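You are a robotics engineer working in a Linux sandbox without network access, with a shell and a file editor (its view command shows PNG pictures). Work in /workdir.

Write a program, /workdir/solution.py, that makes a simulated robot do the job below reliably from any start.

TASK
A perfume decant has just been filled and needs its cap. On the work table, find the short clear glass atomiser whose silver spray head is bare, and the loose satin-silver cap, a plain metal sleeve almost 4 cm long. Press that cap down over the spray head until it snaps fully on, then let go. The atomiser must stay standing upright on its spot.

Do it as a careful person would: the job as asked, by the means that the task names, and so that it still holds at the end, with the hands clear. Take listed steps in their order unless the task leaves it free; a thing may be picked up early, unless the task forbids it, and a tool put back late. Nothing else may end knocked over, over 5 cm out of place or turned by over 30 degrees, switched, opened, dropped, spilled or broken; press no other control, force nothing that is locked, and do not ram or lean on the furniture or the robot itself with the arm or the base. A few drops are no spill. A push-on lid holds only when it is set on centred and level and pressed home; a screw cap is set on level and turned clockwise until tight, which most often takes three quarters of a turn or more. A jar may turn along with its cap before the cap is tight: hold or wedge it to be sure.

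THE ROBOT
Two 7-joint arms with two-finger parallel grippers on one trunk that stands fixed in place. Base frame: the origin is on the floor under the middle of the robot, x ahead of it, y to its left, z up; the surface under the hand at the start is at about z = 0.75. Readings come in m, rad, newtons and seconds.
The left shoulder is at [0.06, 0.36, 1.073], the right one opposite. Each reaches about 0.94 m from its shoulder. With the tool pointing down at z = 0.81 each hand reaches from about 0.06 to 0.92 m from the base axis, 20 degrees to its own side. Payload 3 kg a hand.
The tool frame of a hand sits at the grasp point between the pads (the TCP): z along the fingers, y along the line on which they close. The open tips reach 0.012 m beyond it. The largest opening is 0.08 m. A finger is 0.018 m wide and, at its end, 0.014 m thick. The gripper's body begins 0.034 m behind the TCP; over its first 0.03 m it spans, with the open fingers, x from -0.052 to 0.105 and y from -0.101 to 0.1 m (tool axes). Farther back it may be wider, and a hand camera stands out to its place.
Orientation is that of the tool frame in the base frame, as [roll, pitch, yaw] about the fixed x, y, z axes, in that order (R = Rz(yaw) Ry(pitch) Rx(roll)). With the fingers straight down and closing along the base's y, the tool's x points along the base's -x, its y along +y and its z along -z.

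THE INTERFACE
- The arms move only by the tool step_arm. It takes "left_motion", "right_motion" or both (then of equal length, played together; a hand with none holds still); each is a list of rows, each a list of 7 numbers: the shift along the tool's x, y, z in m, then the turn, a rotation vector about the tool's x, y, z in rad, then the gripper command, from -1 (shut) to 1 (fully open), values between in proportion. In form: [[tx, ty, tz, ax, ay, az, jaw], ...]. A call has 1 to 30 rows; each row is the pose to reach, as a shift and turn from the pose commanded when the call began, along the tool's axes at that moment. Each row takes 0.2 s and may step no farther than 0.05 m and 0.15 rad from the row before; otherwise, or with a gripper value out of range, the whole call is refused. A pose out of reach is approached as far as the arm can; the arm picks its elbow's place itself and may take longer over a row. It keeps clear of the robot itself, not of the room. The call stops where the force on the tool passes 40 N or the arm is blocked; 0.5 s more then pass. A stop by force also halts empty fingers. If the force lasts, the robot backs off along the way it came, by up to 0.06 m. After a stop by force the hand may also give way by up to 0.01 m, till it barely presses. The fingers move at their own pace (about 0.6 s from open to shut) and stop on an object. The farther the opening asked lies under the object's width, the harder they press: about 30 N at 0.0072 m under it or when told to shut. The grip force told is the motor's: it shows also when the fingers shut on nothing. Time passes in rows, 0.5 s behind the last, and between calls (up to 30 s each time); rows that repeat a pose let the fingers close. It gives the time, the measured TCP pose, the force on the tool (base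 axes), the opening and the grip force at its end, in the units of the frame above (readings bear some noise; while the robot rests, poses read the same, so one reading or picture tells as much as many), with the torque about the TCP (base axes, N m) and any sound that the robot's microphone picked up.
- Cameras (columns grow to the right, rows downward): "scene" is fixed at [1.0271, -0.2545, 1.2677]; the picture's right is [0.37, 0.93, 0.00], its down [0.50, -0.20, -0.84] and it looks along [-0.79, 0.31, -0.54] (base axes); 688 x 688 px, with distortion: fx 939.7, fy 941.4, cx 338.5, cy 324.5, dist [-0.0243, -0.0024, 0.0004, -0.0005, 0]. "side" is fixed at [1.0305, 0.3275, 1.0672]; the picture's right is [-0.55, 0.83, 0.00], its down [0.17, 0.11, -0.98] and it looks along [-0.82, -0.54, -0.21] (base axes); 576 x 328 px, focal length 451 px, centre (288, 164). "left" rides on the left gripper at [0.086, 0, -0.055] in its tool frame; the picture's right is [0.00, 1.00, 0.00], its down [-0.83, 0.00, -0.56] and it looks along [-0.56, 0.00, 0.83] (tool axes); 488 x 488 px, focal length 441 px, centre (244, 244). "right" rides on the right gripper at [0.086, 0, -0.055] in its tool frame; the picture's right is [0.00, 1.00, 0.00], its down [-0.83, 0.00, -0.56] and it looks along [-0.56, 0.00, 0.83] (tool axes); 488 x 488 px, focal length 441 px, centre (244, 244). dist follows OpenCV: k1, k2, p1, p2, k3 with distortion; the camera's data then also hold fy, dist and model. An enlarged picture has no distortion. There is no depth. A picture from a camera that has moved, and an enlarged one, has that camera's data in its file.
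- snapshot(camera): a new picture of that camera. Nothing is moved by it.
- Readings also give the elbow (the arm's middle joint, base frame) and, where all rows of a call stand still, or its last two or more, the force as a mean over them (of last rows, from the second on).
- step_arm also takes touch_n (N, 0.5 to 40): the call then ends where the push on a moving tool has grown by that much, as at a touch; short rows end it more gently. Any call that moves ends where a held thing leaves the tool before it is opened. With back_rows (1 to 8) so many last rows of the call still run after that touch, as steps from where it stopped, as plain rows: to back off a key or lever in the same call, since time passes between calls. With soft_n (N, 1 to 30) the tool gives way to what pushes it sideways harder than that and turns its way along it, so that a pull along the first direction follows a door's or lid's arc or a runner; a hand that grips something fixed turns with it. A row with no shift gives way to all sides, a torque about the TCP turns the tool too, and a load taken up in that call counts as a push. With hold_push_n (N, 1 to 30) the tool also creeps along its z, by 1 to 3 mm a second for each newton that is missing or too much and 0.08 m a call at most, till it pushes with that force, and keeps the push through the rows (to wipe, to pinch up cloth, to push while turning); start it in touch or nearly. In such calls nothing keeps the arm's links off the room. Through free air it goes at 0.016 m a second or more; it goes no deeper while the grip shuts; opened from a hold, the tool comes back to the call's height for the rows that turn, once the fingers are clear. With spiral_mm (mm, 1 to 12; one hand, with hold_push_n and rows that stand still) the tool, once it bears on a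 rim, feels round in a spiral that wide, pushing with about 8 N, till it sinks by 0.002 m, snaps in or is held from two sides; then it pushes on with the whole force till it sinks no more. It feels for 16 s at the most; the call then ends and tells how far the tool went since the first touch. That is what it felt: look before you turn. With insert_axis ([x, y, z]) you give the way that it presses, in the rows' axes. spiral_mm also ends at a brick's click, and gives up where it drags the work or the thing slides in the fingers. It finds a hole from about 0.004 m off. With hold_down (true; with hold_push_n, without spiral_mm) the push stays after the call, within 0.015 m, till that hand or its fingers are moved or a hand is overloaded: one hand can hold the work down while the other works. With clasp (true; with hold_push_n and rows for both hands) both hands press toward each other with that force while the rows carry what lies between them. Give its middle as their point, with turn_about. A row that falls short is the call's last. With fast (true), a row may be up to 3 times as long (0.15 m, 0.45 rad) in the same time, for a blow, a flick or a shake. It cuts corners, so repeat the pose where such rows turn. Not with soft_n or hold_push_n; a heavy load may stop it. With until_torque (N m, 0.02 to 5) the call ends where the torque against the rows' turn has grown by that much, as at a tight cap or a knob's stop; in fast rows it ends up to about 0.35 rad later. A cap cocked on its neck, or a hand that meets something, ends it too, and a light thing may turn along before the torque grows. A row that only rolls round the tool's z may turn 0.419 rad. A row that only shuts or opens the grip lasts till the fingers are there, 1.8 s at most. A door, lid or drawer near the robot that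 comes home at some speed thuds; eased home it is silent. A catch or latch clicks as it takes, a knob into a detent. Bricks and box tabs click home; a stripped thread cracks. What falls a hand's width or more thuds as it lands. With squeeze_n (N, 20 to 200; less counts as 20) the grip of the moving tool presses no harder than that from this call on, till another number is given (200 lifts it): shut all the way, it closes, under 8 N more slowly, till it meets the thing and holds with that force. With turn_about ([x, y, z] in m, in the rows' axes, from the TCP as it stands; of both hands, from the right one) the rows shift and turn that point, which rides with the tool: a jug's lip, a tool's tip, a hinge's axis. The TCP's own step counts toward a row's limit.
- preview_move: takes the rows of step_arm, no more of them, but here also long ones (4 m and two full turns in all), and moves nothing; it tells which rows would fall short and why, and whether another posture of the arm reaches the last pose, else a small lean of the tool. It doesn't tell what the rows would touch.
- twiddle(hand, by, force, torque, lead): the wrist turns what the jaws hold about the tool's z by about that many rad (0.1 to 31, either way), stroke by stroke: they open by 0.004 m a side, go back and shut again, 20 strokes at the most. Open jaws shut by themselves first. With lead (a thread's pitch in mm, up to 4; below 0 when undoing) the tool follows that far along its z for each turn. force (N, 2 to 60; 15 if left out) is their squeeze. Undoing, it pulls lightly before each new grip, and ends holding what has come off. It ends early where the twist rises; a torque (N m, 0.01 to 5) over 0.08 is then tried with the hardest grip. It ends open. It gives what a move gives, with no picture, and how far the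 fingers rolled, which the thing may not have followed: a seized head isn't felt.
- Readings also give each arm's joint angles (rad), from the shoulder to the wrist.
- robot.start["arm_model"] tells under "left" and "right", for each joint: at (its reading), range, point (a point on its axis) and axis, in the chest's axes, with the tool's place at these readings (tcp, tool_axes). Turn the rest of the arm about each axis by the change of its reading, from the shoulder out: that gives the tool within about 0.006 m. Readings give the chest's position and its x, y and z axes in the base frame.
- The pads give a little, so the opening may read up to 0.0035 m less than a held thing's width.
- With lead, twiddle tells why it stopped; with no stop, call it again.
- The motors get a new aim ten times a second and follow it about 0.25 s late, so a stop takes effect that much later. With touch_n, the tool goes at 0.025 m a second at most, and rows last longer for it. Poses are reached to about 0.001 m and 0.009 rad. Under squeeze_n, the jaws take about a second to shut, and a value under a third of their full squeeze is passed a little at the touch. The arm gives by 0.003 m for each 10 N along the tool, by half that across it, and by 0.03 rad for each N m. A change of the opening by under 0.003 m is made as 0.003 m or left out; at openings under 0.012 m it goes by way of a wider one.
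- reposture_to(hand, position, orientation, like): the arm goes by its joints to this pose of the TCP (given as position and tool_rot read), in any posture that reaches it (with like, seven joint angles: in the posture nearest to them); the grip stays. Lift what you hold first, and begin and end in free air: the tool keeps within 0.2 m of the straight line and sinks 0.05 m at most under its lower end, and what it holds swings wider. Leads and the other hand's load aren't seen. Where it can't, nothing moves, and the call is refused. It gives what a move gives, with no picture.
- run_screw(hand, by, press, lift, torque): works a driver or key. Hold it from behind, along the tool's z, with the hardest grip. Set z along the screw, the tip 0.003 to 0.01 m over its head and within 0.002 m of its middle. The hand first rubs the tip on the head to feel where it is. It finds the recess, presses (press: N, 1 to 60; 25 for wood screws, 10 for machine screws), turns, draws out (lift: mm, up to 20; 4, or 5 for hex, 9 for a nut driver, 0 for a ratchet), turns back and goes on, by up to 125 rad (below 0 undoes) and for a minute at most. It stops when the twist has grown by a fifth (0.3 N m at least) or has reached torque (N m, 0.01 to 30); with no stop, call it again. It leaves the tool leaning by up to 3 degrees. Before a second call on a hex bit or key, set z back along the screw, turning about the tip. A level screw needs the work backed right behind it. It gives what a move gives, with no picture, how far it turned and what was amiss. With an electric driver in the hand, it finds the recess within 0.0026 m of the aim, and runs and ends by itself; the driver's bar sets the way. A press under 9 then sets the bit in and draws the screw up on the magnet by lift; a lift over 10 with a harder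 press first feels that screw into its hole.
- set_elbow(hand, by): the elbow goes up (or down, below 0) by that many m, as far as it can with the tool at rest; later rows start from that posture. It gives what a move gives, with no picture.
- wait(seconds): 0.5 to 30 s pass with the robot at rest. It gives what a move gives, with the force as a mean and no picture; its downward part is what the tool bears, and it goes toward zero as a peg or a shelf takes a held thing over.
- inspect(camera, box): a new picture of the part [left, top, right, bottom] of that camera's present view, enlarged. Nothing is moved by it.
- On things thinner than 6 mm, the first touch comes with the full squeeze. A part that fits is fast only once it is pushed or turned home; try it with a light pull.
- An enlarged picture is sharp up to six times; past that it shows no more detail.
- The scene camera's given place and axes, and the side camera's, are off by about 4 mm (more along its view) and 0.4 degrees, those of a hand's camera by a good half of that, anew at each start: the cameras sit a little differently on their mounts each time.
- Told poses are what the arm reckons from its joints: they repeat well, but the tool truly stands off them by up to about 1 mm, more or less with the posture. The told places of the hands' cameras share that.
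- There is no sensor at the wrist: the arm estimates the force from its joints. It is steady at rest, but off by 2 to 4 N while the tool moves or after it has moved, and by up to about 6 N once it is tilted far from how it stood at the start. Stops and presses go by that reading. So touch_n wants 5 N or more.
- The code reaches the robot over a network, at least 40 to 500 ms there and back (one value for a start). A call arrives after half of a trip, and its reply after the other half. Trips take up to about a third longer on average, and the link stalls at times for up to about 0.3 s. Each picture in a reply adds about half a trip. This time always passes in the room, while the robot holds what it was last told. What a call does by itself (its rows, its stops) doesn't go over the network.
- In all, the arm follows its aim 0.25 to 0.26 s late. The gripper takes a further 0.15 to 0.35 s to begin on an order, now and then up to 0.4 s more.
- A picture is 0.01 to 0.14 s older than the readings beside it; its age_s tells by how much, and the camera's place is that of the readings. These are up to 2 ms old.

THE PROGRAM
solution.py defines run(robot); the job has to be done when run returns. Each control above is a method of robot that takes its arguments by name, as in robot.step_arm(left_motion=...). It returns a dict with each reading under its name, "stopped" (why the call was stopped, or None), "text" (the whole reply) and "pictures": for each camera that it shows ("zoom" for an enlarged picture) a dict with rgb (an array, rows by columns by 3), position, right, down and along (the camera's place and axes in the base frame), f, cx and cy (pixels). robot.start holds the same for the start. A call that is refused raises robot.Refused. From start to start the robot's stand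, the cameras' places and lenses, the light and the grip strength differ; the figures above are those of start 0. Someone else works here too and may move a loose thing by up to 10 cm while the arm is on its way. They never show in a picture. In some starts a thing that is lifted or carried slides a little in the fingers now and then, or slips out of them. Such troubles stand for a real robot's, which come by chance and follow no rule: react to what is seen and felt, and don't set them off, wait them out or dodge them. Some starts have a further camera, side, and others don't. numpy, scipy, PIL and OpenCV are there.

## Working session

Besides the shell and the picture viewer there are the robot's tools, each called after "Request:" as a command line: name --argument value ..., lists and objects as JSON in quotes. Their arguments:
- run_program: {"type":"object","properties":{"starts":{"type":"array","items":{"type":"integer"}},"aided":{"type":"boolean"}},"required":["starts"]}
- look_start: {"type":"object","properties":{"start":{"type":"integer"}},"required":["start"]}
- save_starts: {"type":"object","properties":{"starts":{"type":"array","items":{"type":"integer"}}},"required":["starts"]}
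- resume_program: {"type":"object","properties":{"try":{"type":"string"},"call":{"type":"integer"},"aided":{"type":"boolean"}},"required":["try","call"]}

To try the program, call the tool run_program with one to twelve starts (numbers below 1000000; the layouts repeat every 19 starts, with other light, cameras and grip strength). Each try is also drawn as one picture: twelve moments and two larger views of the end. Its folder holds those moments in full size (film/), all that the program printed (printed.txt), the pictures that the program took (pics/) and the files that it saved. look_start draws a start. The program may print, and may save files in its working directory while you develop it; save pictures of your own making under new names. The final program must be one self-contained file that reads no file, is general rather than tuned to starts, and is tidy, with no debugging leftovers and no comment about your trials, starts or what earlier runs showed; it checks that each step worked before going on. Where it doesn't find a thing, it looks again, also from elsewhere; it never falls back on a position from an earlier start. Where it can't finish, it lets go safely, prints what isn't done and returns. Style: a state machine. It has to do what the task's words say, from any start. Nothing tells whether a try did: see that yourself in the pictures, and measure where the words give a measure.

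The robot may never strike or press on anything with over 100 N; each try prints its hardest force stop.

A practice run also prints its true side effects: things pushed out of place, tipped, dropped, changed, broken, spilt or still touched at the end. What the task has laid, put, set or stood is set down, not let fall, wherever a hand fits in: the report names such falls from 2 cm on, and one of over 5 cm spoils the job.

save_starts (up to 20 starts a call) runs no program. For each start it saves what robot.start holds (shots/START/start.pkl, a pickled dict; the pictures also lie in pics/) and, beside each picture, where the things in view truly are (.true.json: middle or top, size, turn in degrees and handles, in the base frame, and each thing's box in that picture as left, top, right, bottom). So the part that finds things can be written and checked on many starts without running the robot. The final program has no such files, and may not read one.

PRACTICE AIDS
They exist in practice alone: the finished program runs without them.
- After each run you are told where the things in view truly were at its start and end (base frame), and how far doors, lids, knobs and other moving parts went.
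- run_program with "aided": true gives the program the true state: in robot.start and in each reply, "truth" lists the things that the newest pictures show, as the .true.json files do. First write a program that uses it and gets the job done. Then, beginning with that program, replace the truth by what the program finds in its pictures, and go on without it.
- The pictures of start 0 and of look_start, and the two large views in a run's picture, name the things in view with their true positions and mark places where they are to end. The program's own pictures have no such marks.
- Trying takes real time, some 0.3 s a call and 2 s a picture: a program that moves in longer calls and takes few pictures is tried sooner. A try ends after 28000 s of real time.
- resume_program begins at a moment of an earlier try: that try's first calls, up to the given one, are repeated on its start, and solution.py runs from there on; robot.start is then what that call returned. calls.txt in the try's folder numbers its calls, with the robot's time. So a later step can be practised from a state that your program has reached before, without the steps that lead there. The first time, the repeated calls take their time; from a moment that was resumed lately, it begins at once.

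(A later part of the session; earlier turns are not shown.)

```bash
cd /workdir && wc -l dev/main.py && cat dev/main.py
```

```text
897 dev/main.py
"""Press the loose metal cap onto the bare perfume atomiser.

The sides of both parts mirror the table, but their flat tops show as clean discs. A disc of
known size in an enlarged picture from a hand's camera gives its place in space, so the same
measurement finds the parts, calibrates the camera, follows the cap in the fingers and checks
how deep it sits at the end.
"""
from collections import Counter, namedtuple

import cv2
import numpy as np
from scipy import ndimage, optimize, signal
from scipy.spatial.transform import Rotation

# The parts, in metres.
TABLE_Z = 0.75
CAP_LENGTH = 0.036
CAP_WIDTH = 0.017
CAP_DISC = 0.00769          # radius of the cap's flat top
ATOMISER_HEIGHT = 0.072
BUTTON_DISC = 0.0042        # radius of the spray button's flat top
COLLAR_DEPTH = 0.0138       # from the button's top down to the collar's upper edge
BEAD_DEPTH = 0.023          # how far the cap's rim gets below the button's top before the snap
SEAT_DEPTH = 0.0242         # and after it

# The robot, in metres and newtons.
FULL_OPENING = 0.08
WORK_OPENING = 0.048
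FINGERTIP = 0.012           # beyond the TCP
PALM = 0.034                # behind the TCP
REACH = 0.775               # level distance from the shoulder, with the tool pointing down
SAFE_Z = 0.97
CARRY_Z = 0.88              # clears the atomiser with the hand leaning either way
EASY_REACH = 0.53           # leaves the wrist free to turn and lean
WRIST_RANGE = 2.55          # radians of turn either way from the middle
TOUCH_FORCE = 5.0
MOST_PUSH = 32.0

GRIP_DEPTH = 0.0035         # of the cap's top behind the TCP: in view, and between the pads' notches
PLAY = 0.004                # gap between each finger and the cap once it is let go
HOVER = 0.02                # gap under the cap's rim at which the button is still in full view
LYING_PITCH = -0.40         # the hand leans this far to take a fallen cap, and the other way
STANDING_PITCH = 0.98       # to stand it up; both leave its body just clear of the table
LYING_Z = TABLE_Z + 0.0145  # the TCP's height in each of the two
STANDING_Z = TABLE_Z + 0.033
MOST_VISITS = 20            # of any one state
VANTAGES = [(0.42, 0.0, 1.02), (0.46, -0.12, 1.0), (0.46, 0.12, 1.0), (0.30, 0.0, 1.05),
            (0.36, -0.22, 1.05), (0.36, 0.22, 1.05)]
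UP = np.array([0.0, 0.0, 1.0])

Disc = namedtuple("Disc", "centre normal share view")


class Unfinished(Exception):
    """The job can't be carried on; the message tells why."""


# ---------------------------------------------------------------- geometry

def unit(vectors):
    return vectors / np.linalg.norm(vectors, axis=-1, keepdims=True)


def level(vector):
    return vector * [1.0, 1.0, 0.0]


def level_gap(a, b):
    return float(np.linalg.norm(level(a - b)))


def turn(rotvec):
    return Rotation.from_rotvec(rotvec).as_matrix()


def pointing_down(yaw=0.0, pitch=0.0):
    """Tool axes with the fingers down; a pitch below zero swings them forward."""
    return Rotation.from_euler("yz", [pitch, yaw]).as_matrix() @ np.diag([-1.0, 1.0, -1.0])


def camera_towards(direction, pitch):
    """Tool axes with the fingers down and the camera's side turned to this direction."""
    return pointing_down(np.arctan2(-direction[1], -direction[0]), pitch)


def palm_room(offset):
    """How far the spray head, at this offset in the tool's frame, stays beside the hand's body."""
    return max(-0.052 - offset[0], offset[0] - 0.105, abs(offset[1]) - 0.101) - 0.012


def plane_axes(normal):
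    first = unit(np.cross(np.eye(3)[np.argmin(np.abs(normal))], normal))
    return first, np.cross(normal, first)


def lean(axis):
    return float(np.arccos(np.clip(axis @ UP, -1.0, 1.0)))


# ---------------------------------------------------------------- vision

class View:
    """A picture from a hand's camera, with the camera's pose corrected for its mount."""

    def __init__(self, picture, mount):
        axes = np.column_stack([picture["right"], picture["down"], picture["along"]])
        self.told_origin = np.array(picture["position"], float)
        self.told_axes = Rotation.from_matrix(axes).as_matrix()
        self.origin = self.told_origin + self.told_axes @ mount[:3]
        self.axes = self.told_axes @ turn(mount[3:])
        self.rgb = np.asarray(picture["rgb"], np.float32)
        self.size = np.array(self.rgb.shape[1::-1])
        self.focal = float(picture["f"])
        self.middle = np.array([picture["cx"], picture["cy"]], float) - 0.5

    def local(self, points):
        return (points - self.origin) @ self.axes

    def pixels(self, points):
        local = self.local(points)
        return self.middle + self.focal * local[..., :2] / np.maximum(local[..., 2:], 1e-3)

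    def rays(self, pixels):
        flat = (pixels - self.middle) / self.focal
        return unit(np.concatenate([flat, np.ones_like(flat[..., :1])], -1) @ self.axes.T)

    def shows(self, pixels, margin=0):
        return np.all((pixels >= margin) & (pixels <= self.size - 1 - margin), axis=-1)

    def pixels_per_metre(self, point):
        return self.focal / np.linalg.norm(point - self.origin)

    def sample(self, pixels, blur=0.0):
        rgb = cv2.GaussianBlur(self.rgb, (0, 0), blur) if blur > 0.3 else self.rgb
        return cv2.remap(rgb, pixels.astype(np.float32), None, cv2.INTER_CUBIC,
                         borderMode=cv2.BORDER_REPLICATE)


def flatten(view, middle, normal, half, cell):
    """Lay the picture onto a plane: the grid's points, their colours and which are in view."""
    steps = np.arange(-half, half + cell / 2, cell)
    first, second = plane_axes(normal)
    grid = middle + steps[:, None, None] * first + steps[None, :, None] * second
    pixels = view.pixels(grid)
    colours = view.sample(pixels, 0.4 * cell * view.pixels_per_metre(middle))
    return grid, colours, view.shows(pixels, 2)


def find_circles(view, middle, normal, half, radii, most):
    """Plain patches with a round edge in a plane, best first, as (score, centre, radius)."""
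    cell = min(radii) / 6
    grid, colours, seen = flatten(view, middle, normal, half, cell)
    colours = cv2.GaussianBlur(colours, (0, 0), 0.8)
    slope = np.gradient(colours, axis=0) + 1j * np.gradient(colours, axis=1)
    # Squaring doubles the edge's angle, so that light on dark counts like dark on light.
    energy = (np.abs(slope) ** 2).sum(-1) * seen
    edges = (slope ** 2).sum(-1) / (energy + max(0.05 * np.percentile(energy, 97), 36.0)) * seen
    scores = []
    for cells in np.asarray(radii) / cell:
        steps = np.arange(-int(cells) - 4, int(cells) + 5)
        spokes = steps[:, None] + 1j * steps[None, :]
        ring = np.exp(-0.5 * ((np.abs(spokes) - cells) / 0.6) ** 2)
        core = np.abs(spokes) < cells - 2.5
        roundness = signal.fftconvolve(edges, ring * np.exp(-2j * np.angle(spokes)), "same").real
        clutter = signal.fftconvolve(np.abs(edges), core, "same")
        scores.append(roundness / ring.sum() - 0.5 * clutter / core.sum())
    score, which = np.max(scores, 0), np.argmax(scores, 0)
    peaks = np.argwhere((score == ndimage.maximum_filter(score, 9)) & (score > 0.15))
    found = [(score[i, j], grid[i, j], radii[which[i, j]]) for i, j in peaks]
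    return sorted(found, key=lambda circle: -circle[0])[:most]


def outline(view, centre, normal, radius, count=120):
    angles = np.linspace(0, 2 * np.pi, count, endpoint=False)[:, None]
    first, second = plane_axes(normal)
    return view.pixels(centre + radius * (np.cos(angles) * first + np.sin(angles) * second))


def edge_pixels(view, ring, band, innermost):
    """Edge points within band pixels of a closed outline: the innermost ones, or the nearest."""
    along = unit(np.roll(ring, -1, 0) - np.roll(ring, 1, 0))
    out = along[:, ::-1] * [1, -1]
    out *= np.sign(((ring - ring.mean(0)) * out).sum())
    steps = np.arange(-band - 5, band + 5.1, 0.5)
    lines = ring[:, None] + steps[None, :, None] * out[:, None]
    strips = np.mean([view.sample(lines + k * along[:, None]) for k in range(-2, 3)], 0)
    slopes = np.linalg.norm(ndimage.gaussian_filter1d(strips, 2.0, axis=1, order=1), axis=-1)
    floor = max(3 * np.percentile(slopes, 20), 0.8)
    found = []
    for line, slope, direction in zip(lines, slopes, out):
        # A short window for the prominence passes sharp edges and leaves out soft reflections.
        peaks, _ = signal.find_peaks(slope, prominence=max(floor, 0.1 * slope.max()), wlen=19)
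        peaks = peaks[(np.abs(steps[peaks]) <= band) & view.shows(line[peaks], 4)]
        if len(peaks):
            k = peaks[0] if innermost else peaks[np.argmin(np.abs(steps[peaks]))]
            before, peak, after = slope[k - 1:k + 2]
            between = 0.25 * (before - after) / min(before - 2 * peak + after, -1e-6)
            found.append(line[k] + between * direction)
    return np.reshape(found, (-1, 2))


def misses(view, pixels, centre, normal, radius):
    """How far each pixel lies outside a circle's outline, in pixels."""
    rays = view.rays(pixels)
    facing = rays @ normal
    distance = (centre - view.origin) @ normal / facing
    spokes = view.origin + distance[:, None] * rays - centre
    out = unit(spokes)
    stretch = np.linalg.norm(out - np.outer((out * rays).sum(1) / facing, normal), axis=1)
    return (np.linalg.norm(spokes, axis=1) - radius) * view.focal / (distance * stretch)


def fit_disc(view, centre, normal, radius, may_lean):
    """Fit a disc of known radius to the edges near a first guess."""
    size = radius * view.pixels_per_metre(centre)

    def pose(x):
        return centre + 1e-3 * x[:3], (turn([*(0.02 * x[3:]), 0.0]) @ normal if may_lean else normal)

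    def cost(x, pixels):
        return np.r_[misses(view, pixels, *pose(x), radius), 0.05 * x[3:]]

    x = np.zeros(5)
    for band, innermost, scale in ((0.2 * size, True, 2.0), (0.1 * size, True, 1.0),
                                   (4.0, False, 0.7), (3.0, False, 0.7)):
        ring = outline(view, *pose(x), radius)
        pixels = edge_pixels(view, ring, band, innermost)
        if len(pixels) < 30:
            return None
        x = optimize.least_squares(cost, x, loss="cauchy", f_scale=scale, args=(pixels,)).x
    close = np.abs(misses(view, pixels, *pose(x), radius)) < np.clip(size / 50, 0.7, 1.5)
    return Disc(*pose(x), close.sum() / max(view.shows(ring, 6).sum(), 0.6 * len(ring)), view)


def find_disc(view, guess, radius, slack, normals=(UP,), may_lean=False):
    """The disc of this radius within slack of the guess, or None."""
    radii = radius * np.geomspace(0.87, 1.2, 9)
    circles = [(*circle, normal) for normal in normals
               for circle in find_circles(view, guess, normal, slack + 1.4 * radius, radii, 3)]
    starts = []
    for _, spot, seen_radius, normal in sorted(circles, key=lambda circle: -circle[0])[:5]:
        starts += [(view.origin + (spot - view.origin) * radius / seen_radius, normal), (spot, normal)]
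    starts.insert(2, (guess, normals[0]))
    best = None
    for centre, normal in starts:
        disc = fit_disc(view, centre, normal, radius, may_lean)
        if disc and np.linalg.norm(disc.centre - guess) < 2 * slack:
            if disc.share > (best.share if best else 0.75):
                best = disc
        if best and best.share > 0.88:
            break
    return best


def find_bar(view, middle, half, cell=0.0015):
    """A cap on its side, seen as a pale bar on bare table: its middle and axis, or None."""
    sheen_z = TABLE_Z + 0.85 * CAP_WIDTH
    grid, colours, seen = flatten(view, level(middle) + sheen_z * UP, UP, half, cell)
    pale = np.log(colours.min(-1).clip(0) + 10)
    pale = np.where(seen, pale - np.median(pale[seen]), 1.0)
    bare = ndimage.uniform_filter(1.0 * (np.abs(pale) > 0.5), int(0.1 / cell)) < 0.23
    steps = cell * np.arange(-int(CAP_LENGTH / cell), int(CAP_LENGTH / cell) + 1)
    headings = np.linspace(0, np.pi, 48, endpoint=False)
    scores = []
    for heading in headings:
        spokes = (steps[:, None] + 1j * steps[None, :]) * np.exp(-1j * heading)
        outside = np.maximum(np.abs(spokes.real) - CAP_LENGTH / 2, np.abs(spokes.imag) - 0.38 * CAP_WIDTH)
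        bar = np.clip(0.5 - outside / cell, 0, 1)
        border = (outside < 0.01) - bar
        scores.append(bare * signal.fftconvolve(pale.clip(0, 0.7), bar / bar.sum() - 2 * border / border.sum(), "same"))
    which, i, j = np.unravel_index(np.argmax(scores), np.shape(scores))
    if scores[which][i, j] < 0.32:
        return None
    first, second = plane_axes(UP)
    return (level(grid[i, j]) + (TABLE_Z + CAP_WIDTH / 2) * UP,
            np.cos(headings[which]) * first + np.sin(headings[which]) * second)


def end_is_closed(view, middle, axis):
    """Whether a fallen cap's end mirrors the brown table, as its top does, or shows the grey inside."""
    def redness(point, normal, half):
        colours = flatten(view, point, normal, half, half / 15)[1].clip(1)
        return np.log(colours[..., 0] / colours[..., 1])

    end, table = redness(middle + CAP_LENGTH / 2 * axis, axis, 0.003), redness(middle, UP, 0.04)
    return np.median(end) > 0.6 * np.percentile(table, 80)


def is_hollow(disc):
    """Whether a cap stands upside down, showing a bright rim round its dark inside."""
    inside, rim = (np.median(disc.view.sample(outline(disc.view, disc.centre, UP, share * CAP_DISC)[None]))
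                   for share in (0.6, 1.05))
    return inside < 0.7 * rim


def fit_mount(discs):
    """The camera's shift and turn on its mount from sightings of one disc that stood still.

    Gives the mount, the disc's place and the largest disagreement between the sightings.
    """
    def places(mount):
        return np.array([d.view.told_origin + d.view.told_axes
                         @ (mount[:3] + turn(mount[3:]) @ d.view.local(d.centre)) for d in discs])

    def cost(mount):
        weights = np.array([[1 / np.linalg.norm(d.view.local(d.centre)) ** 2] for d in discs])
        middle = (weights ** 2 * places(mount)).sum(0) / (weights ** 2).sum()
        return np.r_[((places(mount) - middle) * weights * 150).ravel(),
                     mount[:3] / 0.0025, mount[3:] / 0.004]

    mount = optimize.least_squares(cost, np.zeros(6), x_scale=1e-3).x
    seen = places(mount)
    return mount, seen[-1], np.linalg.norm(seen - seen.mean(0), axis=1).max()


# ---------------------------------------------------------------- one arm

class Hand:
    """One arm with its gripper and camera, commanded in the base frame."""

    def __init__(self, robot, side):
        self.robot, self.side = robot, side
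        self.reading = robot.start
        self.aim, self.aim_axes = self.position, self.axes
        self.opening = self.width
        self.mount, self.calibrated = np.zeros(6), False
        self.shoulder = (np.array(robot.start["arm_model"][side]["point"][0])
                         + robot.start["chest position"])
        self.lens = dict(robot.start["pictures"][side])
        self.lens["position"] = (self.lens["position"] - self.position) @ self.axes
< truncated lines 333-572 >
...03 * UP, tilt @ axes, pace=0.001)
        hand.move(start, axes, pace=0.001)
        hand.nudge(PLAY * across, pace=0.001)

    def let_go(self):
        """Open the fingers, see that the cap doesn't go along with one of them, and lift them."""
        hand = self.hand
        looks = 5 if self.holding() else 0
        hand.move(opening=CAP_WIDTH + 2 * PLAY)
        for _ in range(looks):
            seen = self.sight_cap()
            aside = self.grasp[0][1]
            if seen is None or abs(aside) < 0.6 * PLAY:
                break
            self.peel(np.sign(aside) * hand.aim_axes[:, 1], seen[1])
        self.grasp = None
        hand.move(opening=CAP_WIDTH + 4 * PLAY)
        hand.nudge(0.035 * UP, pace=0.01)

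    def put_back(self):
        """Let go of the cap, first standing it back where it was taken if it hangs in the air."""
        hand = self.hand
        rim = hand.position + hand.axes @ self.grasp[0] - CAP_LENGTH * UP
        on_atomiser = level_gap(rim, self.button) < 0.01 and rim[2] < self.button[2]
        if self.holding() and rim[2] > TABLE_Z + 0.005 and not on_atomiser:
            self.view_from(self.cap + 0.01 * UP, self.grasp[0], hand.aim_axes, self.clear_height())
            hand.nudge(-0.015 * UP, pace=0.002, touch_n=TOUCH_FORCE)
        self.let_go()

    def touch_down(self, spot, axes):
        """Come in along the fingers, then straight down to where the table is felt."""
        hand = self.hand
        above = spot + 0.008 * UP
        if not all(hand.move(point, axes, pace=0.02, touch_n=2 * TOUCH_FORCE)
                   for point in (above - 0.12 * axes[:, 2], above)):
            return False
        hand.move(spot - 0.006 * UP, pace=0.0005, touch_n=TOUCH_FORCE)
        return True

    def set_down(self, spot, axes):
        """Put the once fallen cap down here or, if the arm can't, back where it was taken."""
        hand = self.hand
        for pose in ((spot, axes), self.taken):
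            if not hand.grips or (hand.swing_over(*pose, CARRY_Z) and self.touch_down(*pose)):
                break
        else:
            hand.move(level(hand.aim) + LYING_Z * UP, pace=0.003, touch_n=TOUCH_FORCE)
        hand.move(opening=hand.width + 3 * PLAY, rest=3)

    def bearings(self):
        """Level directions at the atomiser: away from the shoulder, and across that, outwards."""
        outward = unit(level(self.button - self.hand.shoulder))
        across = np.cross(UP, outward)
        return outward, across * np.sign(across[0])

    # ------------------------------------------------------------ states

    def survey(self):
        """Find both parts from above and choose the arm that reaches them best."""
        self.take_over(self.hand)
        hand, button, cap = self.hand, None, None
        for _ in self.vantages():
            button = button or hand.search(BUTTON_DISC, TABLE_Z + ATOMISER_HEIGHT)
            cap = cap or hand.search(CAP_DISC, TABLE_Z + CAP_LENGTH)
            if button and cap:
                break
            if not (button or cap) and self.visits["carry"]:
                seated = hand.search(CAP_DISC, self.button[2] + CAP_LENGTH - SEAT_DEPTH)
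                if seated and level_gap(seated.centre, self.button) < 0.12:
                    self.button = level(seated.centre) + self.button[2] * UP
                    return self.check
        if not button:
            raise Unfinished("the atomiser can't be found")
        self.button = button.centre
        if not cap:
            return self.seek_fallen_cap
        if is_hollow(cap):
            self.fallen = cap.centre, -UP
            return self.pick_up
        self.cap = cap.centre
        self.take_over(min(self.hands, key=lambda hand: max(level_gap(part, hand.shoulder)
                                                            for part in (self.button, self.cap))))
        return self.grip if self.hand.calibrated else self.calibrate

    def calibrate(self):
        """Look at the button from several sides, for its place and for the camera's on its mount."""
        hand = self.hand
        hand.move(opening=WORK_OPENING, rest=0)
        discs = []
        for offset, yaw, pitch in (((-0.07, 0.0, 0.15), 0.0, 0.0), ((-0.025, 0.025, 0.05), 0.6, 0.0),
                                   ((0.01, 0.0, 0.07), 0.0, -0.3), ((-0.025, -0.025, 0.05), -0.6, 0.0),
                                   ((0.0, 0.0, 0.05), 0.0, 0.0)):
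            self.view_from(self.button, offset, pointing_down(yaw, pitch), 0.0 if discs else SAFE_Z)
            disc = hand.measure(self.button, BUTTON_DISC, 0.008 if discs else 0.015)
            if disc is None or abs(disc.centre[2] - TABLE_Z - ATOMISER_HEIGHT) > 0.018:
                return self.survey
            discs.append(disc)
            self.button = disc.centre
        mount, button, spread = fit_mount(discs)
        if spread > 0.0025:
            return self.calibrate
        hand.mount, hand.calibrated, self.button = mount, True, button
        return self.grip

    def grip(self):
        """Come down over the cap, looking on the way, and shut the fingers on it."""
        hand = self.hand
        axes, offset = self.grip_plan()
        hand.move(opening=WORK_OPENING, rest=0)
        free = self.view_from(self.cap + 0.075 * UP, offset, axes, max(self.button[2], self.cap[2]) + 0.04)
        nearby = hand.search(BUTTON_DISC, self.button[2])
        if nearby and level_gap(nearby.centre, self.button) > 0.015 and level_gap(nearby.centre, self.cap) < 0.13:
            return self.survey
        for slack, gap, pace in ((0.015, 0.03, 0.03), (0.006, 0.0, 0.005), (0.005, None, None)):
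            disc = hand.measure(self.cap, CAP_DISC, slack) if free else None
            if disc is None:
                return self.survey
            self.cap = disc.centre
            if gap is not None:
                free = hand.move(self.cap - axes @ offset + gap * UP, pace=pace, touch_n=2 * TOUCH_FORCE)
        off_centre = (self.cap - hand.position) @ hand.axes - offset
        if np.linalg.norm(off_centre) > 0.0007:
            hand.nudge(hand.axes @ off_centre, pace=0.002)
        hand.move(opening=CAP_WIDTH + PLAY, rest=0)
        hand.move(opening=0, rest=0)
        self.grasp = offset, UP @ axes
        return self.carry if self.held_cap() else self.regain

    def carry(self):
        """Lift the cap and bring it over the atomiser."""
        hand = self.hand
        hand.move(level(hand.aim) + max(self.clear_height(), hand.aim[2]) * UP, pace=0.02)
        if self.held_cap() is None:
            return self.regain
        axes = pointing_down()
        hand.move(level(self.button - axes @ self.grasp[0]) + self.clear_height() * UP, axes, pace=0.02)
        return self.align

    def align(self):
        """Hold the cap upright just over the button, measuring both from the same place."""
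        hand = self.hand
        for _ in range(5):
            held = self.held_cap()
            if held is None:
                return self.regain
            rim, axis = held
            if lean(axis) > 0.015:
                upright = turn(unit(np.cross(axis, UP)) * lean(axis))
                hand.move(rim + upright @ (hand.aim - rim), upright @ hand.aim_axes)
                continue
            if rim[2] - self.button[2] < HOVER - 0.002:
                hand.nudge((self.button[2] + HOVER - rim[2]) * UP, pace=0.01)
                continue
            disc = hand.measure(self.button, BUTTON_DISC, 0.007)
            if disc is None:
                return self.seek_atomiser
            self.button = disc.centre
            error = self.button + HOVER * UP - rim
            if np.linalg.norm(error) < 0.0015:
                hand.nudge(level(error), pace=0.002)
                return self.lower
            hand.nudge(error, pace=0.005)
        return self.align

    def seek_atomiser(self):
        """The atomiser has left its place: find it again with the cap in hand."""
        for _ in self.vantages():
            button = self.hand.search(BUTTON_DISC, self.button[2])
            if button:
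                self.button = button.centre
                return self.carry
        raise Unfinished("the atomiser can't be found")

    def lower(self):
        """Slide the cap over the button and the collar until it rests on the snap bead."""
        hand = self.hand
        waiting_z = self.button[2] - COLLAR_DEPTH + 0.002
        free = hand.nudge((waiting_z - self.button[2] - HOVER) * UP, pace=0.002, touch_n=TOUCH_FORCE)
        if not free:
            hand.nudge(0.03 * UP, pace=0.005)
            return self.align
        for shift in 0.0005 * np.array([[0, 0], [0, 0], [1, 0], [-1, 0], [0, 1], [0, -1]]):
            rim = self.steer(self.button + [*shift, 0.0])
            if rim is None:
                return self.regain
            self.rest_push = hand.push
            free = hand.nudge((self.button[2] - SEAT_DEPTH - 0.004 - rim[2]) * UP,
                              pace=0.001, touch_n=TOUCH_FORCE)
            self.snapped = hand.heard_snap
            held = self.held_cap()
            if held is None:
                return self.regain
            depth = self.button[2] - held[0][2]
            if depth > SEAT_DEPTH + 0.002:
                return self.carry
            if depth > BEAD_DEPTH - 0.002:
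                return self.press
            hand.nudge((waiting_z - held[0][2]) * UP, pace=0.002)
        hand.nudge(-0.002 * UP, pace=0.001, touch_n=TOUCH_FORCE)
        self.let_go()
        return self.check

    def press(self):
        """Press the held cap past the bead and let go."""
        self.press_home(self.rest_push)
        self.let_go()
        return self.check

    def check(self):
        """Measure the cap on the atomiser: it has to be level and as low as a seated cap."""
        hand = self.hand
        seat = self.button + (CAP_LENGTH - SEAT_DEPTH) * UP
        self.view_from(seat, (0.0, 0.0, 0.05), pointing_down(), 0.0)
        disc = hand.measure(seat, CAP_DISC, 0.014, may_lean=True)
        if disc is None:
            return self.survey
        proud = disc.centre[2] - seat[2]
        self.button = level(disc.centre) + self.button[2] * UP
        if lean(disc.normal) < 0.05 and proud < (0.0009 if self.snapped else 0.0004):
            return self.finish
        self.cap = disc.centre
        return self.press_on_top if proud < 0.004 else self.grip

    def press_on_top(self):
        """Press the cap home with the shut fingertips, which can't slip along it."""
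        hand = self.hand
        self.snapped = False
        hand.move(opening=0.0, rest=0)
        hand.move(self.cap + (FINGERTIP + 0.005) * UP, pointing_down(), pace=0.01)
        rest_push = hand.push
        if not hand.nudge(-0.01 * UP, pace=0.001, touch_n=TOUCH_FORCE):
            self.press_home(rest_push)
        hand.nudge(0.02 * UP, pace=0.004)
        hand.move(opening=WORK_OPENING, rest=0)
        return self.check

    def regain(self):
        """The cap has left the fingers or isn't seen in them: start on it afresh."""
        self.put_back()
        return self.survey

    def seek_fallen_cap(self):
        """No cap stands on the table: look for one that lies on its side."""
        for _ in self.vantages():
            self.fallen = find_bar(self.hand.look(), self.button, 0.36)
            if self.fallen:
                return self.size_up
        raise Unfinished("the cap can't be found")

    def size_up(self):
        """Look closely at the fallen cap with the better placed hand, and tell its ends apart."""
        spot = self.fallen[0]
        self.take_over(min(self.hands, key=lambda hand: abs(level_gap(spot, hand.shoulder) - EASY_REACH)))
        hand = self.hand
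        self.view_from(spot, (0.02, 0.0, 0.15), camera_towards(hand.shoulder - spot, 0.0), SAFE_Z)
        bar = find_bar(hand.look(), spot, 0.07)
        if bar is None:
            return self.survey
        middle, axis = bar
        axis = axis * np.sign(axis @ (hand.shoulder - middle))
        self.view_from(middle, (0.0, 0.0, 0.15), camera_towards(axis, LYING_PITCH), 0.0)
        closed = end_is_closed(hand.look_closely(middle, 0.05), middle, axis)
        self.fallen = middle, (axis if closed else -axis)
        return self.pick_up

    def pick_up(self):
        """Take the fallen cap by its closed end or, with no room for that, just to move it."""
        hand = self.hand
        middle, axis = self.fallen
        away = unit(level(middle - self.button))
        ways = [(middle, turn(angle * UP) @ away, self.tip_over if axis[2] else self.lay_down)
                for angle in (0.0, 0.4, -0.4, 0.8, -0.8, 1.2, -1.2)]
        if not axis[2]:
            ways.insert(0, (middle + 0.013 * axis, axis, self.stand_up))
        hand.move(opening=0.06, rest=0)
        for spot, side, following in ways:
            spot, axes = level(spot) + LYING_Z * UP, camera_towards(side, LYING_PITCH)
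            if (palm_room((self.button - spot) @ axes) > 0 and hand.swing_over(spot, axes, SAFE_Z)
                    and self.touch_down(spot, axes)):
                break
        else:
            raise Unfinished("the fallen cap lies where the hand can't take it")
        self.taken = spot, axes
        hand.move(hand.position + 0.001 * UP)
        hand.move(opening=0.0, rest=0)
        hand.nudge(-0.12 * axes[:, 2], pace=0.02)
        return following if hand.grips else self.withdraw

    def stand_up(self):
        """Lean the hand the other way and set the cap on its rim."""
        outward, across = self.bearings()
        self.set_down(level(self.button) - 0.15 * outward + STANDING_Z * UP,
                      camera_towards(across, STANDING_PITCH))
        return self.withdraw

    def lay_down(self):
        """Lay the cap where there is room to take it by its end."""
        outward, across = self.bearings()
        self.set_down(level(self.button) - 0.18 * across + LYING_Z * UP, camera_towards(-outward, LYING_PITCH))
        return self.withdraw

    def tip_over(self):
        """Lean a cap that stood upside down so far that it lies down as it is let go."""
        outward, across = self.bearings()
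        self.set_down(level(self.button) - 0.15 * outward + LYING_Z * UP, camera_towards(across, -LYING_PITCH))
        return self.withdraw

    def withdraw(self):
        """Bring the empty hand back over the table, fingers down."""
        self.hand.move(opening=FULL_OPENING, rest=0)
        self.hand.swing_over(np.array(VANTAGES[0]), pointing_down(), SAFE_Z)
        return self.survey

    def give_up(self):
        """Let go safely and lift the hand clear."""
        if self.grasp is not None:
            self.put_back()
        self.hand.rise()
        return None

    def finish(self):
        self.hand.rise()
        print("The cap is snapped on and the atomiser stands upright.")
        return None


def run(robot):
    Capping(robot).run()
```

```bash
cd /workdir && ls runs | tail -5 && cat runs/030_start37/log.txt | cut -c1-260 | tail -60; cat dev/wrap.py; cat dev/t12.py
```

```text
029_start35
029_start36
029_start37
030_start35
030_start37
  347.7 r p[458.9  10.5 783.5] e[ 0.15 -0.04  0.31] F[-0.2, 0.2, 0.7] w0.0211 g0.0 
  349.1 r p[458.9  10.5 783.5] e[ 0.15 -0.04  0.31] F[-0.2, 0.1, 0.8] w0.016 g39.1 
    truth [(' overcap', [0.457, 0.01, 0.768], 0, 35.0), ('atomiser', [0.57, -0.09, 0.777], 0, 90.0)]
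    disc 74 0.00769 c [457.8   10.46 787.28] n [0.07 0.02] share 0.99
    held [ 1.1  -0.04 -3.78] rim-button [-113.14   99.81  -71.31]
== carry right
  351.3 r p[458.4  11.  883.5] e[-0.35  0.46  0.69] F[0.9, 0.0, -0.8] w0.016 g38.2 
    truth [(' overcap', [0.457, 0.011, 0.868], 0, 35.0), ('atomiser', [0.57, -0.09, 0.777], 0, 90.0)]
    disc 75 0.00769 c [457.49  11.17 886.98] n [0.09 0.05] share 1.00
    held [ 0.91  0.17 -3.48] rim-button [-113.47  100.5    28.39]
  354.1 r p[571.4 -89.5 883.6] e[-0.42  0.04  0.49] F[-0.8, 1.1, -0.2] w0.016 g38.4 
== align right
    truth [(' overcap', [0.57, -0.089, 0.868], 0, 35.0), ('atomiser', [0.57, -0.09, 0.777], 0, 90.0)]
    disc 76 0.00769 c [570.71 -89.43 886.8 ] n [0.   0.05] share 0.99
    held [ 0.69  0.07 -3.2 ] rim-button [-0.2  -0.09 28.21]
    truth [(' overcap', [0.57, -0.089, 0.868], 0, 35.0), ('atomiser', [0.57, -0.09, 0.777], 0, 90.0)]
    disc 77 0.0042 c [570.66 -90.12 822.89] n [0. 0.] share 0.85
  356.2 r p[571.4 -90.5 875.8] e[-0.37 -0.3   0.6 ] F[-1.2, 0.1, 1.3] w0.016 g39.0 
    truth [(' overcap', [0.57, -0.09, 0.86], 0, 35.0), ('atomiser', [0.57, -0.09, 0.777], 0, 90.0)]
    disc 78 0.00769 c [570.68 -90.27 879.4 ] n [0.04 0.01] share 1.00
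    held [ 0.72  0.23 -3.6 ] rim-button [-0.   -0.15 20.5 ]
    truth [(' overcap', [0.57, -0.09, 0.86], 0, 35.0), ('atomiser', [0.57, -0.09, 0.777], 0, 90.0)]
    disc 79 0.0042 c [570.79 -89.96 822.95] n [0. 0.] share 0.86
  358.1 r p[571.5 -90.5 875.9] e[-0.41 -0.62  0.7 ] F[-1.2, 0.1, 1.4] w0.016 g38.9 
  360.3 r p[571.6 -89.9 863.1] e[-0.31 -0.02 -0.1 ] F[-1.2, -1.3, 1.1] w0.016 g38.7 
  362.2 r p[571.6 -90.  863.2] e[-0.31 -0.12 -0.  ] F[-1.2, -1.3, 1.3] w0.0299 g0.0 
  363.8 r p[571.6 -90.  863.2] e[-0.31 -0.12 -0.  ] F[-1.2, -1.3, 1.2] w0.0 g30.6 
== align right
== regain right
  365.3 r p[571.6 -90.  863.2] e[-0.31 -0.12 -0.  ] F[-1.2, -1.3, 1.2] w0.0252 g0.0 
  366.8 r p[571.6 -90.  863.2] e[-0.31 -0.12 -0.  ] F[-1.2, -1.3, 1.3] w0.033 g0.0 
  368.5 r p[572.4 -90.2 898.6] e[ 0.49 -0.32  0.4 ] F[-1.1, 0.1, -1.1] w0.033 g0.0 
== survey right
  370.1 r p[ 571.8  -90.5 1020.4] e[-0.11 -0.62  0.4 ] F[-1.6, -0.6, -0.7] w0.033 g0.1 
  372.2 r p[ 419.9    0.1 1020.4] e[-0.1  0.1  0.4] F[-0.3, -0.2, 0.3] w0.033 g0.1 
    truth [(' overcap', [0.569, -0.09, 0.815], 0, 35.0), ('atomiser', [0.57, -0.09, 0.777], 0, 90.0)]
    truth [(' overcap', [0.569, -0.09, 0.815], 0, 35.0), ('atomiser', [0.57, -0.09, 0.777], 0, 90.0)]
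    disc 81 0.0042 NONE [812.22  37.33 822.  ]
    truth [(' overcap', [0.569, -0.09, 0.815], 0, 35.0), ('atomiser', [0.57, -0.09, 0.777], 0, 90.0)]
    disc 82 0.0042 NONE [783.26  43.91 822.  ]
    truth [(' overcap', [0.569, -0.09, 0.815], 0, 35.0), ('atomiser', [0.57, -0.09, 0.777], 0, 90.0)]
    disc 83 0.0042 NONE [606.26 174.86 822.  ]
    truth [(' overcap', [0.569, -0.09, 0.815], 0, 35.0), ('atomiser', [0.57, -0.09, 0.777], 0, 90.0)]
    truth [(' overcap', [0.569, -0.09, 0.815], 0, 35.0), ('atomiser', [0.57, -0.09, 0.777], 0, 90.0)]
    disc 85 0.00769 NONE [ 617.21 -108.17  786.  ]
    truth [(' overcap', [0.569, -0.09, 0.815], 0, 35.0), ('atomiser', [0.57, -0.09, 0.777], 0, 90.0)]
    disc 86 0.00769 NONE [579.86 -93.71 786.  ]
    truth [(' overcap', [0.569, -0.09, 0.815], 0, 35.0), ('atomiser', [0.57, -0.09, 0.777], 0, 90.0)]
    disc 87 0.00769 NONE [814.79 120.74 786.  ]
    truth [(' overcap', [0.569, -0.09, 0.815], 0, 35.0), ('atomiser', [0.57, -0.09, 0.777], 0, 90.0)]
    disc 88 0.00769 NONE [789.49  -0.94 786.  ]
    truth [(' overcap', [0.569, -0.09, 0.815], 0, 35.0), ('atomiser', [0.57, -0.09, 0.777], 0, 90.0)]
    truth [(' overcap', [0.569, -0.09, 0.815], 0, 35.0), ('atomiser', [0.57, -0.09, 0.777], 0, 90.0)]
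    disc 90 0.00769 c [569.82 -89.72 834.58] n [0. 0.] share 0.99
== check right
  379.8 r p[569.3 -90.2 884.8] e[-0.52 -0.48  0.05] F[-1.0, -0.9, 0.5] w0.033 g0.1 
    truth [(' overcap', [0.569, -0.09, 0.815], 0, 35.0), ('atomiser', [0.57, -0.09, 0.777], 0, 90.0)]
    disc 91 0.00769 c [569.91 -89.99 833.92] n [-0.19  0.11] share 0.99
== finish right
  381.4 r p[569.5 -89.7 970.7] e[-0.32  0.02  0.7 ] F[-0.5, -0.5, -1.7] w0.033 g0.1 

# ======== development wrapper
import pickle as _pk, sys as _sys
np.set_printoptions(precision=2, suppress=True, linewidth=200)
_log = open('log.txt', 'w'); _pics = []
def _p(*a): print(*a, file=_log); _log.flush()
def _mm(v): return np.asarray(v) * 1e3
_short = []
def _wrap_state(name):
    f = getattr(Capping, name)
    def g(self):
        _p('==', name, self.hand.side); _short.append(name)
        return f(self)
    g.__name__ = name
    setattr(Capping, name, g)
import inspect as _insp
_src = open('solution.py').read().split('# ======== development')[0]
import re as _re
for _n in _re.findall(r'    def (\w+)\(self\)', _src.split('-- states')[1]): _wrap_state(_n)
_move = Hand.move
def move(self, *a, **k):
    r = _move(self, *a, **k)
    extra = [l[:110] for l in self.reading['text'].split('\n') if not l.startswith(('right_', 'chest', 'left_', 'left joints', 'right joints', 'time'))]
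    _p(f"  {self.reading['time']:.1f} {self.side[0]} p{_mm(self.position)} e{_mm(self.position - self.aim)} F{self.reading[self.side + '_ft_force']} w{self.width} g{self.reading[self.side + '_gripper_force']}", extra or '')
    if any('heard' in l for l in extra): _short.append([l for l in extra if 'heard' in l][0])
    if not r: _short.append('SLIP' if 'left the tool' in self.reading['text'] else '>' if 'out of reach' in self.reading['text'] else '|')
    return r
Hand.move = move
_fd = find_disc
def find_disc(view, guess, radius, slack, **k):
    d = _fd(view, guess, radius, slack, **k)
    _p('    disc', len(_pics) - 1, radius, *(('c', _mm(d.centre), 'n', np.degrees(d.normal[:2]), 'share %.2f' % d.share) if d else ('NONE', _mm(guess))))
    if not d and slack != 0.015: _short.append('none')
    return d
_fm = fit_mount
def fit_mount(discs):
    r = _fm(discs); _p('    mount', _mm(r[0]), _mm(r[1]), _mm(r[2])); return r
_hc = Capping.sight_cap
def held_cap(self):
    r = _hc(self)
    if r: _p('    held', _mm(self.grasp[0]), 'rim-button', _mm(r[0] - self.button))
    return r
Capping.sight_cap = held_cap
_pl = Capping.peel
def _peel(self, *a):
    _p('  -- peel'); _short.append('PEEL'); return _pl(self, *a)
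Capping.peel = _peel
class _Spy:
    def __init__(s, robot): s._r = robot
    def __getattr__(s, n):
        f = getattr(s._r, n)
        if n not in ('snapshot', 'inspect'): return f
        def g(**k):
            r = f(**k); pic = list(r['pictures'].values())[0]
            _pics.append({a: b for a, b in pic.items()})
            t = [(t['name'][-8:], t['centre'], t['tilt'], t['yaw']) for t in r.get('truth', []) if 'overcap' in t['name'] or 'perfume atomiser' in t['name']]
            if t: _p('    truth', t)
            return r
        return g
_run = run
def run(robot):
    try:
        _run(_Spy(robot))
    finally:
        _pk.dump(_pics, open('pics.pkl', 'wb')); print(' '.join(_short))

_S = {}
_survey = Capping.survey; _carry = Capping.carry; _lower = Capping.lower; _align = Capping.align
def _s(self):
    if 'k' not in _S:
        _S['k'] = int(open('/workdir/dev/pick.txt').read()) if False else None
    return _survey(self)
def _c(self):
    hand = self.hand
    if self.visits['carry'] == 1:      # lay it on its side; the first verdict on its ends is then flipped
        hand.nudge(0.03 * UP); hand.move(axes=pointing_down(0, 0.8)); hand.nudge(-0.02 * UP); hand.move(opening=0.03, rest=4)
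        hand.rise(); hand.move(axes=pointing_down()); return self.regain
    return _carry(self)
_c.__name__ = 'carry'; Capping.carry = _c
_ec = end_is_closed
def end_is_closed(*a):
    r = _ec(*a); _short.append('closed' if r else 'open')
    if self_job[0].visits['stand_up'] == 0: _short.append('FLIPPED'); return not r
    return r
self_job = []
_init = Capping.__init__
def _i(self, r): _init(self, r); self_job.append(self)
Capping.__init__ = _i
def _l(self):
    if self.visits['lower'] == 1:
        self.hand.nudge(-0.012 * UP, pace=0.002); self.hand.move(opening=0.03, rest=3); self.hand.move(opening=0.0); _short.append('DROP')
        return self.align
    return _lower(self)
_l.__name__ = 'lower'; Capping.lower = _l
```

```bash
cd /workdir && sed -n 318,580p dev/main.py
```

```text
class Hand:
    """One arm with its gripper and camera, commanded in the base frame."""

    def __init__(self, robot, side):
        self.robot, self.side = robot, side
        self.reading = robot.start
        self.aim, self.aim_axes = self.position, self.axes
        self.opening = self.width
        self.mount, self.calibrated = np.zeros(6), False
        self.shoulder = (np.array(robot.start["arm_model"][side]["point"][0])
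                         + robot.start["chest position"])
        self.lens = dict(robot.start["pictures"][side])
        self.lens["position"] = (self.lens["position"] - self.position) @ self.axes
        for axis in ("right", "down", "along"):
            self.lens[axis] = self.lens[axis] @ self.axes

    @property
    def position(self):
        return np.array(self.reading[f"{self.side}_position"])

    @property
    def axes(self):
        return Rotation.from_euler("xyz", self.reading[f"{self.side}_tool_rot"]).as_matrix()

    @property
    def width(self):
        return self.reading[f"{self.side}_gripper_width"]

    @property
    def grips(self):
        return self.opening == 0 and self.width > CAP_WIDTH - 0.004

    @property
    def push(self):
        """The upward force on the tool."""
        return self.reading.get(f"{self.side}_mean force", self.reading[f"{self.side}_ft_force"])[2]

    @property
    def heard_snap(self):
        return any(line.startswith("heard") and ("snap" in line or "click" in line)
                   for line in self.reading["text"].splitlines())

    def reaches(self, point):
        return level_gap(point, self.shoulder) < REACH

    def move(self, position=None, axes=None, opening=None, pace=0.03, rest=1, **options):
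        """Go straight to a pose at pace metres a row; tells whether the way was free."""
        position = self.aim if position is None else np.asarray(position, float)
        axes = self.aim_axes if axes is None else axes
        if opening is not None:
            self.opening = opening
        jaw = float(np.clip(2 * self.opening / FULL_OPENING - 1, -1, 1))
        while True:
            shift = (position - self.aim) @ self.aim_axes
            swing = Rotation.from_matrix(self.aim_axes.T @ axes).as_rotvec()
            count = int(np.ceil(max(np.linalg.norm(shift) / pace, np.linalg.norm(swing) / 0.12, 1)))
            shares = np.arange(1, min(count, 30 - rest) + 1) / count
            rows = [[*map(float, share * shift), *map(float, share * swing), jaw] for share in shares]
            rows += rows[-1:] * rest
            self.reading = self.robot.step_arm(**{f"{self.side}_motion": rows}, **options)
            if self.reading["stopped"] or "out of reach" in self.reading["text"]:
                self.give_way(shift)
                return False
            self.aim = self.aim + self.aim_axes @ (shares[-1] * shift)
            self.aim_axes = self.aim_axes @ turn(shares[-1] * swing)
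            if shares[-1] == 1:
                return True

    def give_way(self, shift):
        """Follow where a stop has left the commanded pose."""
        if "row's line" in self.reading["text"] and np.linalg.norm(shift) > 1e-5:
            way = unit(self.aim_axes @ shift)
            self.aim = self.aim + way * (way @ (self.position - self.aim))
        else:
            self.aim = self.position
        self.aim_axes = self.axes

    def nudge(self, shift, **options):
        return self.move(self.aim + shift, **options)

    def rise(self, height=SAFE_Z):
        return self.aim[2] > height - 0.002 or self.nudge((height - self.aim[2]) * UP, rest=0)

    def travel(self, position, axes, height):
        """Rise to at least this height, cross over and come down; tells whether the way was free."""
        top = max(height, position[2])
        return (self.rise(top) and self.move(level(position) + top * UP, axes)
                and (top == position[2] or self.move(position)))

    def swing_over(self, point, axes, height):
        """Turn the hand over a point by way of the middle of the wrist's range; tells whether it could."""
        x, y, _ = point - self.shoulder
        middle = pointing_down(np.arctan2(y, x) - np.sign(self.shoulder[1]) * np.pi / 4)
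        return (Rotation.from_matrix(middle.T @ axes).magnitude() < WRIST_RANGE
                and self.travel(level(point) + height * UP, middle, height) and self.move(axes=axes))

    def camera_at(self, position, axes):
        """The camera as it would stand with the tool at this pose."""
        picture = dict(self.lens, position=position + axes @ self.lens["position"])
        picture.update({axis: axes @ self.lens[axis] for axis in ("right", "down", "along")})
        return View(picture, self.mount)

    def look(self):
        return View(self.robot.snapshot(camera=self.side)["pictures"][self.side], self.mount)

    def look_closely(self, point, half):
        """An enlarged picture of what lies within half metres of the point."""
        camera = self.camera_at(self.position, self.axes)
        reach = int(np.clip(half * camera.focal / camera.local(point)[2], 40, camera.size.min() / 2))
        u, v = (int(c) for c in np.clip(camera.pixels(point), reach, camera.size - reach))
        reply = self.robot.inspect(camera=self.side, box=[u - reach, v - reach, u + reach, v + reach])
        return View(reply["pictures"]["zoom"], self.mount)

    def measure(self, guess, radius, slack=0.006, **options):
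        return find_disc(self.look_closely(guess, radius + slack), guess, radius, slack, **options)

    def search(self, radius, height):
        """A level disc of this radius at about this height anywhere in view, or None."""
        view = self.look()
        middle = level(view.origin + 0.24 * unit(level(view.axes[:, 2]))) + height * UP
        for score, spot, _ in find_circles(view, middle, UP, 0.3, radius * np.array([0.94, 1.05, 1.16]), 4):
            disc = self.measure(spot, radius, slack=0.015) if score > 0.4 else None
            if disc and abs(disc.centre[2] - height) < 0.018:
                return disc
        return None


# ---------------------------------------------------------------- the job

class Capping:
    """The state machine: each state does one step, checks it and returns the next state."""

    def __init__(self, robot):
        self.robot = robot
        self.hands = [Hand(robot, "right"), Hand(robot, "left")]
        self.hand = self.hands[0]
        self.button = None          # middle of the spray button's top
        self.cap = None             # middle of the cap's top, while it stands on the table
        self.grasp = None           # the cap's top and axis in the tool's frame, while it is held
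        self.fallen = None          # its middle and the way to its closed end, while it lies
        self.taken = None           # the tool's pose as it took the fallen cap
        self.rest_push = 0.0        # the force reading before the cap bears on anything
        self.snapped = False
        self.visits = Counter()

    def run(self):
        state = self.survey
        while state is not None:
            self.visits[state.__name__] += 1
            try:
                if self.visits[state.__name__] > MOST_VISITS:
                    raise Unfinished(f"the step '{state.__name__}' keeps failing")
                state = state()
            except (Unfinished, self.robot.Refused) as trouble:
                print(f"Not done: the cap is not known to be snapped on, as {trouble}.")
                state = None if self.visits["give_up"] else self.give_up

    # ------------------------------------------------------------ helpers

    def park(self, hand):
        spot = np.array([hand.shoulder[0] + 0.34, 1.4 * hand.shoulder[1], 1.07])
        if np.linalg.norm(hand.aim - spot) > 0.01:
            hand.travel(spot, pointing_down(), SAFE_Z)

    def take_over(self, hand):
        self.park(next(other for other in self.hands if other is not hand))
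        self.hand = hand

    def vantages(self):
        """Move the working hand from one outlook to the next."""
        for vantage in np.array(VANTAGES):
            if self.hand.reaches(vantage) and self.hand.travel(vantage, pointing_down(), SAFE_Z):
                yield vantage

    def view_from(self, point, offset, axes, height):
        """Bring the hand to where the point lies at this offset in the tool's frame."""
        return self.hand.travel(point - axes @ offset, axes, height)

    def holding(self):
        return self.hand.grips and self.hand.width < CAP_WIDTH + 0.004

    def sight_cap(self):
        """Measure the cap between the fingers: the middle of its rim and its axis, or None."""
        hand = self.hand
        top, axis = hand.position + hand.axes @ self.grasp[0], hand.axes @ self.grasp[1]
        leans = [turn(angle * hand.axes[:, 1]) @ axis for angle in (0, -0.12, 0.12, -0.24, 0.24)]
        disc = (hand.measure(top, CAP_DISC, 0.005, normals=leans[:1], may_lean=True)
                or hand.measure(top, CAP_DISC, 0.012, normals=leans, may_lean=True))
        if disc is None:
            return None
        self.grasp = (disc.centre - hand.position) @ hand.axes, disc.normal @ hand.axes
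        return disc.centre - CAP_LENGTH * disc.normal, disc.normal

    def held_cap(self):
        return self.sight_cap() if self.holding() else None

    def clear_height(self):
        """The TCP's height at which the held cap passes well over the atomiser."""
        return self.button[2] + HOVER + 0.008 + CAP_LENGTH + self.grasp[0][2]

    def grip_plan(self):
        """Tool axes, and where the cap's top is to lie in them, that keep clear of the atomiser."""
        def room(yaw):
            x, y, _ = (self.button - self.cap) @ pointing_down(yaw)
            return palm_room((x, y)), max(abs(x) - 0.009, abs(y) - WORK_OPENING / 2 - 0.025) - 0.018

        if self.cap[2] > self.button[2]:
            return pointing_down(), np.array([0.001, 0.0, -GRIP_DEPTH])
        yaws = sorted(np.arange(-1.5, 1.51, 0.15), key=abs)
        yaw = max(yaws, key=lambda yaw: (min(room(yaw)[1], 0.0), room(yaw)[0] > 0))
        if room(yaw)[1] < 0:
            raise Unfinished("the cap stands too close to the atomiser to be taken")
        depth = GRIP_DEPTH if room(yaw)[0] > 0 else self.cap[2] + PALM - self.button[2] - 0.003
        return pointing_down(yaw), np.array([0.001, 0.0, -depth])

    def steer(self, target, tolerance=0.00025, tries=6):
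        """Shift the held cap's rim over the target; gives the rim as last seen, or None."""
        for attempt in range(tries + 1):
            held = self.held_cap()
            if held is None:
                return None
            error = level(target - held[0])
            if np.linalg.norm(error) < tolerance or attempt == tries:
                return held[0]
            self.hand.nudge(error if attempt == 0 else 0.7 * error, pace=0.002)

    def press_home(self, rest_push):
        """Push down in short steps until the snap, the force limit or a slip, then ease off."""
        hand = self.hand
        start, aim = hand.position, hand.aim
        for _ in range(18):
            drift = level(hand.position - start)
            free = hand.nudge(-0.0015 * UP - 0.5 * drift, pace=0.0005, rest=2)
            if self.snapped:
                break
            self.snapped = hand.heard_snap
            if not free or hand.push - rest_push > MOST_PUSH or start[2] - hand.position[2] > 0.004:
                break
        hand.move(level(aim) + hand.position[2] * UP, pace=0.002)

    def peel(self, across, axis):
        """Stand the cap up, bear down lightly and tilt the finger off it, as tape is peeled."""
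        hand = self.hand
        leaning = (hand.position[2] - TABLE_Z) * axis @ across
        hand.nudge(-np.clip(leaning, 0.0, PLAY) * across, pace=0.002)
        start, axes = hand.aim, hand.aim_axes
        pad = start + hand.opening / 2 * across
        hand.nudge(-0.003 * UP, pace=0.001)
        for angle in np.arange(0.05, 0.36, 0.05):
            if hand.position[2] - hand.aim[2] < 0.001:
                break
            tilt = turn(angle * np.cross(across, UP))
            hand.move(pad + tilt @ (start - pad) - 0.003 * UP, tilt @ axes, pace=0.001)
        hand.move(start, axes, pace=0.001)
        hand.nudge(PLAY * across, pace=0.001)

    def let_go(self):
        """Open the fingers, see that the cap doesn't go along with one of them, and lift them."""
        hand = self.hand
        looks = 5 if self.holding() else 0
        hand.move(opening=CAP_WIDTH + 2 * PLAY)
        for _ in range(looks):
            seen = self.sight_cap()
```

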